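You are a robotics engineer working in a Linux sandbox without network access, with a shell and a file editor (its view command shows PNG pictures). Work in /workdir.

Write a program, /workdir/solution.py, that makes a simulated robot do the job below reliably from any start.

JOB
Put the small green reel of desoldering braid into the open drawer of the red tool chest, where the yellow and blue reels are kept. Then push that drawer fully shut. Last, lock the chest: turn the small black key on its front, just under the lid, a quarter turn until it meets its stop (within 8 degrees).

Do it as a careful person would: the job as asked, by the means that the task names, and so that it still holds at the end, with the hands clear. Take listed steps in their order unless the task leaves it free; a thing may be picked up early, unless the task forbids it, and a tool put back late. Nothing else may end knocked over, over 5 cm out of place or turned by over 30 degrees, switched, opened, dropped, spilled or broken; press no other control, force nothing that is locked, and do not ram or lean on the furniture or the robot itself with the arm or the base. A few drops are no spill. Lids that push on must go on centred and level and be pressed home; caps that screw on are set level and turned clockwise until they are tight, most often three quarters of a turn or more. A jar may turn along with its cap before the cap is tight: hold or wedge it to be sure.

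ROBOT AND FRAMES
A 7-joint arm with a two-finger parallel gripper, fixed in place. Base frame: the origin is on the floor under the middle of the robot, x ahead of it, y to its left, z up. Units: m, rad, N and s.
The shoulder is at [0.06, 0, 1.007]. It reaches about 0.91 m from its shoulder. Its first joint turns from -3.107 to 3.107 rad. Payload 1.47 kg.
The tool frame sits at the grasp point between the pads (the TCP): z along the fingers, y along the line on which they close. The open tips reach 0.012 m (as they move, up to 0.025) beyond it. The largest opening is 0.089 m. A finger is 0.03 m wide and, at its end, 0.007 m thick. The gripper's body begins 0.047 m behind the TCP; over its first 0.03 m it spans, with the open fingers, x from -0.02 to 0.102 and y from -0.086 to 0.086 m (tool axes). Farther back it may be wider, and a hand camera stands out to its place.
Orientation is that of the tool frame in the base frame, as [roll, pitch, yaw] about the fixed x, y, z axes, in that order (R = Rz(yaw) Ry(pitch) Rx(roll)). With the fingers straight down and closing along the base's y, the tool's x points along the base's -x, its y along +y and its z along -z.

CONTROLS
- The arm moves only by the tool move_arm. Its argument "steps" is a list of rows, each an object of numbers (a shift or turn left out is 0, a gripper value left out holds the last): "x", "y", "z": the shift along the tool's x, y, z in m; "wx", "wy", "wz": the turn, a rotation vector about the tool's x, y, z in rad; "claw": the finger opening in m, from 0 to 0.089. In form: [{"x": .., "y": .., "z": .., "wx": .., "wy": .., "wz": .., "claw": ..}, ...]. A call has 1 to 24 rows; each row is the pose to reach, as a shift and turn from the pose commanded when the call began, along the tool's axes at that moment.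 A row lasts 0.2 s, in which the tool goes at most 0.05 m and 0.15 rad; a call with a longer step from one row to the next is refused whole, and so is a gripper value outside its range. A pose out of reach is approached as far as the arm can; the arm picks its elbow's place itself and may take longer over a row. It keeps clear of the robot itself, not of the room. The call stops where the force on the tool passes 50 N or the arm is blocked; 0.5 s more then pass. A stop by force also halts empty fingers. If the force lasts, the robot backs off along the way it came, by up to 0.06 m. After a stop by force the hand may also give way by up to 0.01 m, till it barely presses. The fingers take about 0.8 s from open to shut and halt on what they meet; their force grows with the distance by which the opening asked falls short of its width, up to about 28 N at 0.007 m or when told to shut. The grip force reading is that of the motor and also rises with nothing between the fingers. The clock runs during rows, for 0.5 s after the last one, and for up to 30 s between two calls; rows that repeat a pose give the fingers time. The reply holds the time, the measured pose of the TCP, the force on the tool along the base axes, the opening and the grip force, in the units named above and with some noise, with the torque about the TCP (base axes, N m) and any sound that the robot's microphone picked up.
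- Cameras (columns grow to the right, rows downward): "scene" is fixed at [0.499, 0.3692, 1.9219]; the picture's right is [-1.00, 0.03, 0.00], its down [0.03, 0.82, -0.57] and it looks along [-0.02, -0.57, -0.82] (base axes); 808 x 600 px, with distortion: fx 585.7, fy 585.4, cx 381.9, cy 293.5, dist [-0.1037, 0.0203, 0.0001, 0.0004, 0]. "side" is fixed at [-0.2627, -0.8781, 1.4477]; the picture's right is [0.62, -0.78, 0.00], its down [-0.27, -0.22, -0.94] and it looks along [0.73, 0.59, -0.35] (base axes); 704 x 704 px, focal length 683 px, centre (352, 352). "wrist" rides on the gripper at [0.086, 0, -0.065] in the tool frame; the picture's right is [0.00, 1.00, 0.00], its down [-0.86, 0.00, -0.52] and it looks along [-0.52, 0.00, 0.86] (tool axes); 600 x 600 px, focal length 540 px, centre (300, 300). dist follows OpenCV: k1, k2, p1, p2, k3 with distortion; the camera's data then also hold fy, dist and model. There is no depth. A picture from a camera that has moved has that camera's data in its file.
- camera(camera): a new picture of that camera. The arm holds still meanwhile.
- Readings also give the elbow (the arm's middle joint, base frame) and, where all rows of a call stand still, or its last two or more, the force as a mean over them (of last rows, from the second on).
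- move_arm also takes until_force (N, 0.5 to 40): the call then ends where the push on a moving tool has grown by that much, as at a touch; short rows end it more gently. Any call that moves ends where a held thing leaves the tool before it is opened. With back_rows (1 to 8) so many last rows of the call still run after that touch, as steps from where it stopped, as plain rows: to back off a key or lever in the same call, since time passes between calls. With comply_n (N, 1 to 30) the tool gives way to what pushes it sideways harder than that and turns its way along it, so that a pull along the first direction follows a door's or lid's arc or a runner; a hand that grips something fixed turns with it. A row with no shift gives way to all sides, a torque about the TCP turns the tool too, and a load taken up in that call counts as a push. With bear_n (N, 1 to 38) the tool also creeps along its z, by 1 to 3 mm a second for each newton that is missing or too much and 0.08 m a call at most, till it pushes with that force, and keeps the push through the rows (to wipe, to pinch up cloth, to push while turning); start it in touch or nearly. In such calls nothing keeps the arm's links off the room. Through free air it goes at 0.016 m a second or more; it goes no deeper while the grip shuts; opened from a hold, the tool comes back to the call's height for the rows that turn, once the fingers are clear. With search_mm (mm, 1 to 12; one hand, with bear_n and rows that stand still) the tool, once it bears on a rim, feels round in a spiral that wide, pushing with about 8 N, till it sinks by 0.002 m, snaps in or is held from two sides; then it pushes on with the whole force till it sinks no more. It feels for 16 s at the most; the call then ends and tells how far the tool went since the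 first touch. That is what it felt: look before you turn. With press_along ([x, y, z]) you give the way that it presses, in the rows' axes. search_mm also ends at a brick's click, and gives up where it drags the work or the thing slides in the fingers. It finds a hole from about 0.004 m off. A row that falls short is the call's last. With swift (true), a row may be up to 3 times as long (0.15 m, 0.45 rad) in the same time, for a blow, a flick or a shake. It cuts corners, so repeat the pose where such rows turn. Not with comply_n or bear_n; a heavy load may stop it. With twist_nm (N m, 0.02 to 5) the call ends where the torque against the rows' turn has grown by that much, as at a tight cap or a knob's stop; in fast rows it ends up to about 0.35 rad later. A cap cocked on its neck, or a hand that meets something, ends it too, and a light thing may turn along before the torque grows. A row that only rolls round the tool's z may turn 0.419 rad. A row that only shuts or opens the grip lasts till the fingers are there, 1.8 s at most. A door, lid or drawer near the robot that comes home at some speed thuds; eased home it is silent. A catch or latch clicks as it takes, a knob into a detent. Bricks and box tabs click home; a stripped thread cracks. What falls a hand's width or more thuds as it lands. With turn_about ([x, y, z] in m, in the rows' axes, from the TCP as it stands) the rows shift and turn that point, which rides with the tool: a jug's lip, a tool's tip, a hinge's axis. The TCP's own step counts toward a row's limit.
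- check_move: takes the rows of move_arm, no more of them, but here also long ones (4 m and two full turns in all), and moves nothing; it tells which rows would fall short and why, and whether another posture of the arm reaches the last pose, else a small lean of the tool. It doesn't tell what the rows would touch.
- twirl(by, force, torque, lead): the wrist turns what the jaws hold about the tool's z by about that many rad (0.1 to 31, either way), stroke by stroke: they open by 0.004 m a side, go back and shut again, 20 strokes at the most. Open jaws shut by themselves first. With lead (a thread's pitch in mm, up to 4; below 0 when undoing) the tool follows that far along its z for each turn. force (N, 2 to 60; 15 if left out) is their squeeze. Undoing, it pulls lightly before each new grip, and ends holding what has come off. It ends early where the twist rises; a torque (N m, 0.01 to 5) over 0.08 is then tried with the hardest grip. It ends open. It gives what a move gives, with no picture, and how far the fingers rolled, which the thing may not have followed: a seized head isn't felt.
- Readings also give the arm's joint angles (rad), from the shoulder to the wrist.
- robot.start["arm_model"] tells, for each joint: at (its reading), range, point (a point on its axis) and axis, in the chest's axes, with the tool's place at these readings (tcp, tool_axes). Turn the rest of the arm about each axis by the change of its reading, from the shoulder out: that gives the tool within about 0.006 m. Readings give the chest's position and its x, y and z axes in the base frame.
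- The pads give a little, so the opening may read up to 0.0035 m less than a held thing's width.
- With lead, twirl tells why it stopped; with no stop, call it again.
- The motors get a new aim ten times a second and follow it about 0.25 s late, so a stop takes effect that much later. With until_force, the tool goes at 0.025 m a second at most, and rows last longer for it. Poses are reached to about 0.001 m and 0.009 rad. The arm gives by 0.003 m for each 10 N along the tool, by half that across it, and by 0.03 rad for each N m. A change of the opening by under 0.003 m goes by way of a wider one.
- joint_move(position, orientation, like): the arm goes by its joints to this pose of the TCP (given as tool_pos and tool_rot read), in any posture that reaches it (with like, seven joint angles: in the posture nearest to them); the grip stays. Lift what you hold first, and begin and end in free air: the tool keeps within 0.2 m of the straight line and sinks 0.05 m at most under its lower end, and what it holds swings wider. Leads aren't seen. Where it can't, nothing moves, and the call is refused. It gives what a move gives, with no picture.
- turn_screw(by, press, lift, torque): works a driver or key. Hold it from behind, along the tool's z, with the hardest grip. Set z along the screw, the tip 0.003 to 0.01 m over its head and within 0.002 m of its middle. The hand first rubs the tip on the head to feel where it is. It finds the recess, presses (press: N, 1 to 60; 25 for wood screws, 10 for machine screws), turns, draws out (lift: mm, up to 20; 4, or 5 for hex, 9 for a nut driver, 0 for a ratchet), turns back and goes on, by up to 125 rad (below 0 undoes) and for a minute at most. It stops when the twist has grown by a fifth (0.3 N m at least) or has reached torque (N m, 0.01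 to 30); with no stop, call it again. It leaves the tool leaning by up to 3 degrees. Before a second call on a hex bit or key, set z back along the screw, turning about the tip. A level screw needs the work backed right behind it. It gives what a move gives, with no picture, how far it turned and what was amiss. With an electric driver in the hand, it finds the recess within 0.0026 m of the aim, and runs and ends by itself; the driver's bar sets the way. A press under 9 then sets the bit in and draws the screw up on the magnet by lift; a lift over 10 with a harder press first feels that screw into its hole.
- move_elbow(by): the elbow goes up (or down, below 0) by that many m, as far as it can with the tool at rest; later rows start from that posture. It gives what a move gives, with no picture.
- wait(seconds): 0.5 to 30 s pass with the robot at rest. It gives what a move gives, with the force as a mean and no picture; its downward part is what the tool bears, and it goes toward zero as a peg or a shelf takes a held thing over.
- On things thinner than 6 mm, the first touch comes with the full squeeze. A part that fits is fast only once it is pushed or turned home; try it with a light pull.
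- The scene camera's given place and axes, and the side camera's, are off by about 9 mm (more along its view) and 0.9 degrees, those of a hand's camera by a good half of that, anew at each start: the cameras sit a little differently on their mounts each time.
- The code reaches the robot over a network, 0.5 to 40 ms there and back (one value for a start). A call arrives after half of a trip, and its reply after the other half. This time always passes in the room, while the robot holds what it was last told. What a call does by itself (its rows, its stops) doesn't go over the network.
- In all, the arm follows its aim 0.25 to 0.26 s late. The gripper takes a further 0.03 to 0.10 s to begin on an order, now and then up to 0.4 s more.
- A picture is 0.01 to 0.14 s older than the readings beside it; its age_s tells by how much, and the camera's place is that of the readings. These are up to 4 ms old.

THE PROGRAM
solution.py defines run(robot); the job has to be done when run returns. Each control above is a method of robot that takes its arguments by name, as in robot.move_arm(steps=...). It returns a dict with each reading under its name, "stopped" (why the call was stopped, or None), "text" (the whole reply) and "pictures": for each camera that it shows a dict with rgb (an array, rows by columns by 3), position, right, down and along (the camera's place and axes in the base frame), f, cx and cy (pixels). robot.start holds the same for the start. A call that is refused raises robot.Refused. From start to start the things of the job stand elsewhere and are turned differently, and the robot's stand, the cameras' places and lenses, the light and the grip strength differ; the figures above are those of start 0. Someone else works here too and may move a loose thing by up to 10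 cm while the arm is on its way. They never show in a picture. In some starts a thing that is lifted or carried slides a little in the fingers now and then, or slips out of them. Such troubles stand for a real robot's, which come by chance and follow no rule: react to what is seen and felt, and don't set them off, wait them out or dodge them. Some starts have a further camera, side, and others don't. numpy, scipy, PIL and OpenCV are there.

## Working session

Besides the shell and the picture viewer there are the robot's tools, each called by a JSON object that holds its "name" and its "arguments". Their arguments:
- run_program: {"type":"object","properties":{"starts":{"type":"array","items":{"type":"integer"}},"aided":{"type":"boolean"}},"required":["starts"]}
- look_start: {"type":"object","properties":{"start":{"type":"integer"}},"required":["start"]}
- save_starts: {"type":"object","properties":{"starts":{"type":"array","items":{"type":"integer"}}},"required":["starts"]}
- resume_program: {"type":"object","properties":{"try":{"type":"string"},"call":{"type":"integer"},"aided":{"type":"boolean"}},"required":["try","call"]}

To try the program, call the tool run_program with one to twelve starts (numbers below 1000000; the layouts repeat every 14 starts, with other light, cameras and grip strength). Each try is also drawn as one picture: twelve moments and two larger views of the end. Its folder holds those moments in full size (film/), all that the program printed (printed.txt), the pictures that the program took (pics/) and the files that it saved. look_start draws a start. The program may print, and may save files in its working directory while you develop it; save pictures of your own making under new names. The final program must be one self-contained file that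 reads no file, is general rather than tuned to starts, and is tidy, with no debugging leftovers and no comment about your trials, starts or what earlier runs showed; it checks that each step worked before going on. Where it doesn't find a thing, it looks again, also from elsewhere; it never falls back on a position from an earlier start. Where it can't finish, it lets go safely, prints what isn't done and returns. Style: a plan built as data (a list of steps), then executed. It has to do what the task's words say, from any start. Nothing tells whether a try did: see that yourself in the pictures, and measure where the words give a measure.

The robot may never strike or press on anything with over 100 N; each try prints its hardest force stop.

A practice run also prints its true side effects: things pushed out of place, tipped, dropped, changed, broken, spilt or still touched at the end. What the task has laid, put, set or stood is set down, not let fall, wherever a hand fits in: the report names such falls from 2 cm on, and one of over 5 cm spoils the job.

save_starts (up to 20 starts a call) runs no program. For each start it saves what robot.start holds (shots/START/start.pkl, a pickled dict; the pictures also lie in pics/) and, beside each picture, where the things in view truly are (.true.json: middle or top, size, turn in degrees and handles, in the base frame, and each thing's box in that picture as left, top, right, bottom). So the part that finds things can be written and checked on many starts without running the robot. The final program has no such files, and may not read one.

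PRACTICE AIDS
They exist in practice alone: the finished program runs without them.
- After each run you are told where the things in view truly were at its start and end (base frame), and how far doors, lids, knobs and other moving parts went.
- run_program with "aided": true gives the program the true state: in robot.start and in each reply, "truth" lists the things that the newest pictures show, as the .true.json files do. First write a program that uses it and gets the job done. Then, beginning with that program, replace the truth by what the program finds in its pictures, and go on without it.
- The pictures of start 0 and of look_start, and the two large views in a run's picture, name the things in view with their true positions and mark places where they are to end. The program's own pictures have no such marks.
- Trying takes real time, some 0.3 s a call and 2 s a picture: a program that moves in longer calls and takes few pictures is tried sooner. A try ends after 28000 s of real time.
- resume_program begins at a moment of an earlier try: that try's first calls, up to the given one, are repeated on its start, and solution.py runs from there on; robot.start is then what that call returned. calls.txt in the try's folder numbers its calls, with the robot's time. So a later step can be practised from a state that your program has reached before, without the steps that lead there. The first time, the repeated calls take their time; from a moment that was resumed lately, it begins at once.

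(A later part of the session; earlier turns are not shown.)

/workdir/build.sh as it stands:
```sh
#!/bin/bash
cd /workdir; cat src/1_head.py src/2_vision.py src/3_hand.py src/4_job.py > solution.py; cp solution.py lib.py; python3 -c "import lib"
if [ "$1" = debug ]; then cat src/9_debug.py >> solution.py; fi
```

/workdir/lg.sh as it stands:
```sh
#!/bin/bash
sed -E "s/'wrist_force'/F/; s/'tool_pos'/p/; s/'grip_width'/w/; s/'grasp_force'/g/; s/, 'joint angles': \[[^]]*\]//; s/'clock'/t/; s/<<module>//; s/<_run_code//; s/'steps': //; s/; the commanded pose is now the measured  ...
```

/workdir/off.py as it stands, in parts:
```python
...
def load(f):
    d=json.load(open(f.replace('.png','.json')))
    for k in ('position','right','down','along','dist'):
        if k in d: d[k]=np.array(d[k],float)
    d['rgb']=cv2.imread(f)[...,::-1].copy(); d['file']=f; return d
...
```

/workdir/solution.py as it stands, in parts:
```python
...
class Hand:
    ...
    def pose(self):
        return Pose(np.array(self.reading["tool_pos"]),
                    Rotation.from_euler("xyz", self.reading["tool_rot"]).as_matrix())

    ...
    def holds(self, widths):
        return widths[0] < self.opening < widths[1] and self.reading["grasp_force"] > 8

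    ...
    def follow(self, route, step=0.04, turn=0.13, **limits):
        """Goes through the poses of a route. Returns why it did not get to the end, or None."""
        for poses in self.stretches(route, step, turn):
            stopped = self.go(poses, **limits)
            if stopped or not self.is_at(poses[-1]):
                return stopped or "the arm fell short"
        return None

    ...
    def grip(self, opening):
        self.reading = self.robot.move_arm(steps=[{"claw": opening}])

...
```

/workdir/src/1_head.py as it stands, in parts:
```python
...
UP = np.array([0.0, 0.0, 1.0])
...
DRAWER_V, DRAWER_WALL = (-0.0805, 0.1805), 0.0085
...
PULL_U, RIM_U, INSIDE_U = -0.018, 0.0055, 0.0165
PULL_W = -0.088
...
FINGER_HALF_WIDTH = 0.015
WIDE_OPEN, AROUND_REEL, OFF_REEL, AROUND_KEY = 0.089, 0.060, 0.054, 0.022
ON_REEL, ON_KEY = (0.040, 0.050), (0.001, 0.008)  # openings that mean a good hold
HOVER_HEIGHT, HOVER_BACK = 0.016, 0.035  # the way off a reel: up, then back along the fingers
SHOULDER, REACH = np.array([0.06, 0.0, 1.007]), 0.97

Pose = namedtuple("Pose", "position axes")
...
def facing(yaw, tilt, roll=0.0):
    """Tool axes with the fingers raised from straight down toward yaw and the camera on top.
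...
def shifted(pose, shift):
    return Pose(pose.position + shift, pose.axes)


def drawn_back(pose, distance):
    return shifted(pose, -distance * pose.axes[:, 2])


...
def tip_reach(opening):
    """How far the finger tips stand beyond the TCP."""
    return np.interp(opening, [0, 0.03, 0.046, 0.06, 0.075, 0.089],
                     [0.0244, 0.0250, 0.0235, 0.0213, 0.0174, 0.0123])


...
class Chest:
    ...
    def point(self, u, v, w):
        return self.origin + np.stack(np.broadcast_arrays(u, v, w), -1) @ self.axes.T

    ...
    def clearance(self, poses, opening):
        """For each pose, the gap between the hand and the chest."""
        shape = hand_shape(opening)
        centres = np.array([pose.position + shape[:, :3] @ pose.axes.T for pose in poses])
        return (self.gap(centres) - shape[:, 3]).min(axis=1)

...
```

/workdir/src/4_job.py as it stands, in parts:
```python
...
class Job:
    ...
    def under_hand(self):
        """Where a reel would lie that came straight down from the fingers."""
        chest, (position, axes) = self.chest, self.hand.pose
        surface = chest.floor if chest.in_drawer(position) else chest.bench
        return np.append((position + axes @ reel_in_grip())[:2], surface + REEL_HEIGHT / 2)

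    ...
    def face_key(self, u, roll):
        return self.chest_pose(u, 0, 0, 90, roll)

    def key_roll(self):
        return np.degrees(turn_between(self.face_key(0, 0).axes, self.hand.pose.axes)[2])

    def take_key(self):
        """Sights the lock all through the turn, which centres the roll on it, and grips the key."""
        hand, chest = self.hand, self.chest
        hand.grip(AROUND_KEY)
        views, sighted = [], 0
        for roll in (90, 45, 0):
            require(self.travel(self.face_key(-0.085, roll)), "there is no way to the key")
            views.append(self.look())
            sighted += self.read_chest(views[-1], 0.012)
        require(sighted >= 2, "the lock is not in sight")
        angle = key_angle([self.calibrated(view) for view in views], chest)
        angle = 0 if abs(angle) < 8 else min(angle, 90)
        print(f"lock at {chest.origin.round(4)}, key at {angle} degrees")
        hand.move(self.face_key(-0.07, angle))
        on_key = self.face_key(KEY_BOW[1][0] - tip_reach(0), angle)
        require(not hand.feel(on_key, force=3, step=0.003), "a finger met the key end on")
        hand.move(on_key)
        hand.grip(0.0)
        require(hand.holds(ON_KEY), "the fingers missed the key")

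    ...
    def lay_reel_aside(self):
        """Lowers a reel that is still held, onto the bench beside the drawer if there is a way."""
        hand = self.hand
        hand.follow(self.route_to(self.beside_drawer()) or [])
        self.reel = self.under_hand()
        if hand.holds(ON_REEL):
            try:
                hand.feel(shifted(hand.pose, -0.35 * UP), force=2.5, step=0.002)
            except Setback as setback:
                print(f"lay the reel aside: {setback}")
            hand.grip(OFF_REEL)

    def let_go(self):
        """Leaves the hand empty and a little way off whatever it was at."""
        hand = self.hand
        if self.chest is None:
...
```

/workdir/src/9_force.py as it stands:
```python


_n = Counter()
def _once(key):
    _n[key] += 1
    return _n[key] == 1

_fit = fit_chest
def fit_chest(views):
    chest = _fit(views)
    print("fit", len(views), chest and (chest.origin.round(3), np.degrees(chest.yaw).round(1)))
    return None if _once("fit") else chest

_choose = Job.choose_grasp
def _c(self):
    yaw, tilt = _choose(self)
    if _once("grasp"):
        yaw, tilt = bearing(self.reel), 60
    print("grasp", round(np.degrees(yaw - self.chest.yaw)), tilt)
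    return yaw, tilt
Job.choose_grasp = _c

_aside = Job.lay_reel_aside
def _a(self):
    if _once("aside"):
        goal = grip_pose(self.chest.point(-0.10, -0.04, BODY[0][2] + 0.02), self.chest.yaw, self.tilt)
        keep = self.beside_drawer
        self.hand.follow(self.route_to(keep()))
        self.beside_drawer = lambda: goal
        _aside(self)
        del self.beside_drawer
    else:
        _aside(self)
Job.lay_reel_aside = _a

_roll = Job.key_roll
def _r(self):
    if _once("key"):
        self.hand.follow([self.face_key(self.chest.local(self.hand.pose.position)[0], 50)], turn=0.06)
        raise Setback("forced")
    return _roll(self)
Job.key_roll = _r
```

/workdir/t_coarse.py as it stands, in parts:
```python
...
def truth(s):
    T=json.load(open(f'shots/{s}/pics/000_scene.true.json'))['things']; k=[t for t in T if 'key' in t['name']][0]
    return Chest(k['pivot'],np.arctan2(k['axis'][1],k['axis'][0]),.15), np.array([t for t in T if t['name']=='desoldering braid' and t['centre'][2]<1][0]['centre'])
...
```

{"name": "run_program", "arguments": {"starts": [6,13], "aided": false}}

```text
start 6: the program ran to its end; ended at 160 s after 122 calls; force stops 0; side effects: none; picture: runs/010_start6/film.png
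truly, at the start (base frame, m): desoldering braid middle [0.034, -0.728, 0.905], turned 125.0 degrees; inside of the tool chest braid drawer top [0.494, -0.497, 1.114], turned -135.0 degrees; tool chest braid drawer middle [0.473, -0.477, 1.122], slid to 0.15 (shut 0.0, open 0.212); tool chest lock key middle [0.453, -0.527, 1.231], turned to 0.0 degrees (shut 0.0, open 90.0); desoldering braid middle [0.461, -0.464, 1.119], turned -125.0 degrees; desoldering braid middle [0.516, -0.404, 1.119], turned -141.0 degrees
truly, at the end (base frame, m): desoldering braid middle [0.507, -0.617, 1.119], turned 172.0 degrees; inside of the tool chest braid drawer top [0.6, -0.603, 1.114], turned -135.0 degrees; tool chest braid drawer middle [0.58, -0.583, 1.122], slid to -0.0 (shut 0.0, open 0.212); tool chest lock key middle [0.453, -0.527, 1.231], turned to 49.6 degrees (shut 0.0, open 90.0); tool chest tweezers drawer middle [0.58, -0.583, 1.171], slid to 0.0 (shut 0.0, open 0.212); tool chest lid middle [0.503, -0.705, 1.29], turned to -0.0 degrees (shut 0.0, open 95.0); heat tape roll middle [0.649, -0.562, 1.224], turned -135.0 degrees; tool chest drivers drawer middle [0.478, -0.68, 1.067], slid to 0.0 (shut 0.0, open 0.212); precision screwdriver middle [0.499, -0.704, 1.065], turned -136.0 degrees; tweezers middle [0.638, -0.642, 1.168], turned -135.0 degrees; desoldering braid middle [0.636, -0.635, 1.119], turned -129.0 degrees; tool chest flux drawer middle [0.381, -0.782, 1.171], slid to 0.0 (shut 0.0, open 0.212); tool chest boards drawer middle [0.478, -0.68, 1.006], slid to 0.0 (shut 0.0, open 0.212); flux brush middle [0.409, -0.792, 1.224], turned -133.0 degrees; tool chest stubs drawer middle [0.381, -0.782, 1.122], slid to 0.0 (shut 0.0, open 0.212);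 desoldering braid middle [0.695, -0.576, 1.119], turned -136.0 degrees
truly, parts that move: tool chest braid drawer slides from 0 (shut) to 212 (open) mm: 150 at the start, -0 to 150 on the way, -0 at the end; tool chest lock key turns from 0 (shut) to 90 (open) degrees: 0 at the start, 0 to 49.7 on the way, 49.6 at the end; tool chest lid turns from 0 (shut) to 95 (open) degrees: -0 at the start, -0 to -0 on the way, -0 at the end; tool chest tweezers drawer slides from 0 (shut) to 212 (open) mm: 0 at the start, 0 to 0 on the way, 0 at the end; tool chest drivers drawer slides from 0 (shut) to 212 (open) mm: 0 at the start, 0 to 0 on the way, 0 at the end; tool chest flux drawer slides from 0 (shut) to 212 (open) mm: 0 at the start, 0 to 0 on the way, 0 at the end; tool chest stubs drawer slides from 0 (shut) to 212 (open) mm: 0 at the start, 0 to 0 on the way, 0 at the end; tool chest boards drawer slides from 0 (shut) to 212 (open) mm: 0 at the start, 0 to 0 on the way, 0 at the end
fit 1 (array([ 0.494, -0.568,  1.231]), np.float64(-46.5))
find the tool chest: no red chest in sight
fit 5 (array([ 0.479, -0.543,  1.231]), np.float64(-45.3))
lock at [ 0.4654 -0.5401  1.2308], chest turned -44.9 degrees, drawer open 0.1501 m
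green reel at [ 0.0349 -0.7295  0.9053]
grasp -47 60
carry the reel to the drawer: the drawer has no room for the reel as it is held
green reel at [ 0.3656 -0.4981  0.9053]
grasp -14 60
carry the reel to the drawer: the drawer has no room for the reel as it is held
green reel at [ 0.306  -0.4304  0.9053]
grasp -15 46
reel lies at [ 0.4018 -0.5108  1.1193]
drawer stops 0.0008 m from shut
lock at [ 0.4653 -0.5406  1.2307], key at 0 degrees
turn the key to its stop: forced
push the drawer shut: there is no way to the drawer's front
push the drawer shut: there is no way to the drawer's front
push the drawer shut: there is no way to the drawer's front
Not done: push the drawer shut; take hold of the key; turn the key to its stop; let go of the key; stand clear

start 13: the program ran to its end; ended at 176 s after 136 calls; force stops 0; side effects: none; picture: runs/010_start13/film.png
truly, at the start (base frame, m): desoldering braid middle [0.563, -0.527, 0.905], turned -145.0 degrees; inside of the tool chest braid drawer top [0.651, 0.047, 1.114], turned -90.0 degrees; tool chest braid drawer middle [0.622, 0.047, 1.122], slid to 0.15 (shut 0.0, open 0.212); tool chest lock key middle [0.643, -0.003, 1.231], turned to 0.0 degrees (shut 0.0, open 90.0); desoldering braid middle [0.604, 0.047, 1.119], turned -80.0 degrees; desoldering braid middle [0.601, 0.129, 1.119], turned -96.0 degrees; desoldering braid middle [0.699, 0.05, 1.119], turned -84.0 degrees
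truly, at the end (base frame, m): desoldering braid middle [0.724, -0.03, 1.119], turned -94.0 degrees; tool chest braid drawer middle [0.772, 0.047, 1.122], slid to -0.0 (shut 0.0, open 0.212); tool chest lock key middle [0.643, -0.003, 1.231], turned to 49.9 degrees (shut 0.0, open 90.0); tweezers middle [0.75, 0.052, 1.168], turned -91.0 degrees; tool chest tweezers drawer middle [0.772, 0.047, 1.171], slid to 0.0 (shut 0.0, open 0.212); desoldering braid middle [0.754, 0.047, 1.119], turned -80.0 degrees; desoldering braid middle [0.751, 0.129, 1.119], turned -96.0 degrees; tool chest lid middle [0.804, -0.093, 1.29], turned to -0.0 degrees (shut 0.0, open 95.0); heat tape roll middle [0.807, 0.111, 1.224], turned -90.0 degrees; tool chest drivers drawer middle [0.769, -0.093, 1.067], slid to 0.0 (shut 0.0, open 0.212); desoldering braid middle [0.849, 0.05, 1.119], turned -84.0 degrees; tool chest flux drawer middle [0.772, -0.234, 1.171], slid to 0.0 (shut 0.0, open 0.212); tool chest boards drawer middle [0.769, -0.093, 1.006], slid to 0.0 (shut 0.0, open 0.212); tool chest stubs drawer middle [0.772, -0.234, 1.122], slid to 0.0 (shut 0.0, open 0.212); tool chest spools drawer middle [0.768, -0.093, 0.941], slid to 0.0 (shut 0.0, open 0.212); brass standoff middle [0.6, 0.19, 0.913], turned -90.0 degrees
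truly, parts that move: tool chest braid drawer slides from 0 (shut) to 212 (open) mm: 150 at the start, -0 to 150.2 on the way, -0 at the end; tool chest lock key turns from 0 (shut) to 90 (open) degrees: 0 at the start, 0 to 49.9 on the way, 49.9 at the end; tool chest lid turns from 0 (shut) to 95 (open) degrees: -0 at the start, -0 to -0 on the way, -0 at the end; tool chest tweezers drawer slides from 0 (shut) to 212 (open) mm: 0 at the start, 0 to 0 on the way, 0 at the end; tool chest drivers drawer slides from 0 (shut) to 212 (open) mm: 0 at the start, 0 to 0 on the way, 0 at the end; tool chest flux drawer slides from 0 (shut) to 212 (open) mm: 0 at the start, 0 to 0 on the way, 0 at the end; tool chest boards drawer slides from 0 (shut) to 212 (open) mm: 0 at the start, 0 to 0 on the way, 0 at the end; tool chest stubs drawer slides from 0 (shut) to 212 (open) mm: 0 at the start, 0 to 0 on the way, 0 at the end
fit 1 (array([0.658, 0.01 , 1.231]), np.float64(0.8))
find the tool chest: no red chest in sight
fit 5 (array([ 0.66 , -0.002,  1.231]), np.float64(-0.2))
lock at [ 0.6596 -0.0023  1.2309], chest turned 0.3 degrees, drawer open 0.1512 m
green reel at [ 0.562  -0.5266  0.9054]
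grasp -47 60
carry the reel to the drawer: the drawer has no room for the reel as it is held
green reel at [ 0.5594 -0.042   0.9054]
grasp -5 60
pick up the reel: the reel has gone from under the hand
green reel at [0.5662 0.0511 0.9054]
grasp 5 60
carry the reel to the drawer: the drawer has no room for the reel as it is held
green reel at [ 0.5227 -0.2069  0.9054]
grasp -24 30
reel lies at [ 0.5725 -0.0285  1.1194]
drawer stops -0.0009 m from shut
lock at [ 0.6599 -0.0026  1.2305], key at 0 degrees
turn the key to its stop: forced
push the drawer shut: there is no way to the drawer's front
push the drawer shut: there is no way to the drawer's front
push the drawer shut: there is no way to the drawer's front
Not done: push the drawer shut; take hold of the key; turn the key to its stop; let go of the key; stand clear
```

```bash
cd /workdir && grep -nE "lay_reel|carry|TEXT" runs/010_start6/log.txt | sed -E "s/'wrist_force.*'grip_width'/w/; s/'tool_pos'//; s/'clock'/t/; s/'joint angles'/j/; s/'grasp_force'/g/" | cut -c1-330; python3 -c "
import pickle;d=pickle.load(open('shots/0/start.pkl','rb'));print(d['arm_model'].keys(), d['arm_model'].get('arm',d['arm_model']))" | cut -c1-1200
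```

```text
40:40 move_arm {'steps': 4} go<follow<carry<pick_reel {t: 51.7, : [0.0364, -0.6897, 0.9577], w: 0.0448, g: 24.3, j: [-0.867, 0.567, -0.757, 1.766, 2.293, 0.182, -1.944]}
43:43 check_move {'steps': 1} reaches<route_to<lay_reel_aside<_a 
44:44 move_arm {'steps': 7} go<follow<lay_reel_aside<_a {t: 56.4, : [0.3599, -0.4907, 0.9456], w: 0.0445, g: 23.3, j: [-0.527, 0.105, -0.499, 2.225, 2.307, 0.318, -2.403]}
45:45 move_arm {'steps': 24, 'until_force': 2.5} go<feel<lay_reel_aside<_a {t: 59.4, : [0.3599, -0.4924, 0.9251], w: 0.0445, g: 23.3, 'stopped': "stopped in row 13: the force on the tool changed by as much as was asked; the commanded pose now lies on the row's line, as far along as the tool got", j: [-0.529, 0.154, -0.511, 2.231
46:46 move_arm {'steps': 1} grip<lay_reel_aside<_a<let_go {t: 60.4, : [0.3593, -0.4914, 0.9251], w: 0.0543, g: 0.1, j: [-0.529, 0.15, -0.513, 2.234, 2.368, 0.37, -2.461]}
63:63 move_arm {'steps': 4} go<follow<carry<pick_reel {t: 79.3, : [0.3463, -0.4648, 0.9581], w: 0.0439, g: 24.0, j: [-2.524, -0.408, 1.552, 2.314, 2.52, 0.283, -2.161]}
64:64 check_move {'steps': 2} reaches<route_to<lay_reel_aside<_a 
65:65 move_arm {'steps': 10} go<follow<lay_reel_aside<_a {t: 81.5, : [0.2488, -0.4882, 0.96], w: 0.0002, g: 19.7, 'stopped': 'stopped in row 7: the held thing left the tool; the commanded pose is now the measured one', j: [-2.272, -0.204, 1.035, 2.435, 2.162, 0.445, -2.218]}
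83:83 move_arm {'steps': 4} go<follow<carry<pick_reel {t: 100.6, : [0.291, -0.4044, 0.9672], w: 0.0442, g: 23.8, j: [-2.0, -0.565, 1.066, 2.594, 1.59, 0.304, -1.201]}
84:84 check_move {'steps': 2} reaches<route_to<carry_reel<<module> 
85:85 move_arm {'steps': 20} go<follow<carry<carry_reel {t: 105.5, : [0.3995, -0.5082, 1.1884], w: 0.0431, g: 20.9, j: [-2.316, -0.265, 1.223, 1.855, 0.386, 0.585, -0.185]}
dict_keys(['at', 'range', 'point', 'axis', 'slides', 'tcp', 'tool_axes']) {'at': [1.18543, -0.29042, -0.46548, 1.08821, -0.17593, 2.30558, -2.52375], 'range': [[-3.05433, 3.05433], [-2.02458, 2.05949], [-3.05433, 3.05433], [-0.05236, 3.15905], [-3.05433, 3.05433], [-1.65806, 3.10669], [-3.05433, 3.05433]], 'point': [[0.06, 0.0, 0.0], [0.06, 0.0, 0.0], [0.0285, -0.0778, 0.2807], [0.0672, -0.045, 0.2942], [0.24, 0.0617, 0.5807], [0.24, 0.0617, 0.5807], [0.3021, 0.1057, 0.4838]], 'axis': [[0.0, 0.0, 1.0], [-0.9266, 0.376, 0.0], [-0.1077, -0.2654, 0.9581], [-0.6663, 0.7345, 0.1286], [0.6036, 0.4301, 0.6713], [-0.5795, 0.815, -0.0011], [0.0017, -0.0002, -1.0]], 'slides': [False, False, False, False, False, False, False], 'tcp': [0.3023, 0.1057, 0.334], 'tool_axes': [[-1.0, -0.0002, -0.0017], [-0.0002, 1.0, -0.0002], [0.0017, -0.0002, -1.0]]}
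```

```bash
cd /workdir && python3 - <<'EOF'
def sub(path, old, new):
    s=open(path).read(); assert s.count(old)==1,(path,old,s.count(old)); open(path,'w').write(s.replace(old,new))
j='src/4_job.py'
sub(j,'''        if hand.holds(ON_REEL):
            self.lay_reel_aside()
        elif hand.holds(ON_KEY):
            hand.grip(AROUND_KEY)
        low = hand.pose.position[2] < self.under_hand()[2] + 0.03
        if low:
            hand.follow([shifted(hand.pose, HOVER_HEIGHT * UP)], step=0.02)
        if low or self.chest.clearance([hand.pose], hand.opening)[0] < 0.005:
            hand.follow([drawn_back(hand.pose, HOVER_BACK)], step=0.02)
''','''        if hand.holds(ON_REEL):
            self.lay_reel_aside()
        if np.linalg.norm(hand.pose.position - self.chest.origin) < 0.075:
            hand.grip(AROUND_KEY)
            hand.follow([self.face_key(OFF_KEY_U, self.key_roll())], step=0.02)
        elif hand.pose.position[2] < self.under_hand()[2] + 0.03:
            raised = shifted(hand.pose, HOVER_HEIGHT * UP)
            hand.follow([raised, drawn_back(raised, HOVER_BACK)], step=0.02)
''')
s=open(j).read().replace("self.face_key(-0.085,","self.face_key(OFF_KEY_U,"); open(j,'w').write(s)
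sub('src/1_head.py',"SHOULDER, REACH =","OFF_KEY_U = -0.085  # where the TCP stands to look at the key\nSHOULDER, REACH =")
f='src/9_force.py'; s=open(f).read()
open('src/9_force_key.py','w').write(s[:s.index("_fit =")]+s[s.index("_roll ="):])
EOF
./build.sh debug; cat src/9_force_key.py >> solution.py; python3 - <<'EOF'
import sys; sys.path.insert(0,'/workdir')
from replay import *
np.set_printoptions(precision=4)
tc,_=truth(0); corner=np.array([FINGER_HALF_WIDTH,0,tip_reach(0)])
def pushing(opening,rise=0.):
    axes=facing(tc.yaw,np.interp(opening,[.04,.15],[55,38])); return Pose(tc.point(PULL_U-opening,np.mean(DRAWER_V),PULL_W+rise)-axes@corner,axes)
for op in (0,.005,.02,.05,.15):
    tc.opening=op; print(op,tc.clearance([pushing(op+.015,.05),pushing(op+.015),pushing(op)],0), np.linalg.norm(pushing(op).position-tc.origin))
EOF
```

```text
0 [0.014 0.014 0.   ] 0.11007737814823734
0.005 [0.019 0.015 0.   ] 0.11228507801239314
0.02 [0.034 0.015 0.   ] 0.1199194205999459
0.05 [0.0386 0.015  0.    ] 0.13832151581276214
0.15 [0.0423 0.015  0.    ] 0.21575144530699858
```

{"name": "run_program", "arguments": {"starts": [8], "aided": false}}

```text
start 8: the program ran to its end; ended at 135 s after 95 calls; force stops 0; side effects: none; picture: runs/011_start8/film.png
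truly, at the start (base frame, m): desoldering braid middle [-0.01, -0.791, 0.905], turned -139.0 degrees; inside of the tool chest braid drawer top [0.564, -0.497, 1.114], turned -135.0 degrees; tool chest braid drawer middle [0.544, -0.477, 1.122], slid to 0.15 (shut 0.0, open 0.212); tool chest lock key middle [0.523, -0.527, 1.231], turned to 0.0 degrees (shut 0.0, open 90.0); desoldering braid middle [0.531, -0.464, 1.119], turned -125.0 degrees
truly, at the end (base frame, m): desoldering braid middle [0.563, -0.602, 1.119], turned -103.0 degrees; tool chest braid drawer middle [0.65, -0.583, 1.122], slid to -0.0 (shut 0.0, open 0.212); tool chest lock key middle [0.523, -0.527, 1.231], turned to 90.0 degrees (shut 0.0, open 90.0); tweezers middle [0.638, -0.564, 1.168], turned -136.0 degrees; tool chest tweezers drawer middle [0.65, -0.583, 1.171], slid to 0.0 (shut 0.0, open 0.212); desoldering braid middle [0.637, -0.57, 1.119], turned -125.0 degrees; tool chest lid middle [0.574, -0.705, 1.29], turned to -0.0 degrees (shut 0.0, open 95.0); precision screwdriver middle [0.522, -0.653, 1.065], turned -134.0 degrees; desoldering braid middle [0.693, -0.51, 1.119], turned -141.0 degrees; tool chest drivers drawer middle [0.549, -0.68, 1.067], slid to 0.0 (shut 0.0, open 0.212); tool chest flux drawer middle [0.452, -0.782, 1.171], slid to 0.0 (shut 0.0, open 0.212); desoldering braid middle [0.707, -0.635, 1.119], turned -129.0 degrees; tool chest stubs drawer middle [0.452, -0.782, 1.122], slid to 0.0 (shut 0.0, open 0.212); tool chest boards drawer middle [0.549, -0.68, 1.006], slid to 0.0 (shut 0.0, open 0.212); desoldering braid middle [0.766, -0.576, 1.119], turned -136.0 degrees; flux pen middle [0.54, -0.286, 0.908], turned -55.0 degrees
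truly, parts that move: tool chest braid drawer slides from 0 (shut) to 212 (open) mm: 150 at the start, -0 to 150 on the way, -0 at the end; tool chest lock key turns from 0 (shut) to 90 (open) degrees: 0 at the start, 0 to 90 on the way, 90 at the end; tool chest tweezers drawer slides from 0 (shut) to 212 (open) mm: 0 at the start, 0 to 0 on the way, 0 at the end; tool chest lid turns from 0 (shut) to 95 (open) degrees: -0 at the start, -0 to -0 on the way, -0 at the end; tool chest drivers drawer slides from 0 (shut) to 212 (open) mm: 0 at the start, 0 to 0 on the way, 0 at the end; tool chest flux drawer slides from 0 (shut) to 212 (open) mm: 0 at the start, 0 to 0 on the way, 0 at the end; tool chest stubs drawer slides from 0 (shut) to 212 (open) mm: 0 at the start, 0 to 0 on the way, 0 at the end; tool chest boards drawer slides from 0 (shut) to 212 (open) mm: 0 at the start, 0 to 0 on the way, 0 at the end
lock at [ 0.5347 -0.5393  1.2313], chest turned -44.7 degrees, drawer open 0.1497 m
green reel at [-0.0109 -0.7921  0.9058]
reel lies at [ 0.4558 -0.4961  1.1198]
drawer stops -0.0008 m from shut
lock at [ 0.5345 -0.5398  1.2309], key at 0 degrees
turn the key to its stop: forced
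drawer stops -0.0006 m from shut
lock at [ 0.5346 -0.5398  1.2309], key at 46 degrees
key turned to 90.0 degrees
key seen at 88 degrees
Done: the reel is in the drawer, the drawer is shut and the chest is locked.
```

```bash
cd /workdir && ./build.sh debug
```

```text
(no output)
```

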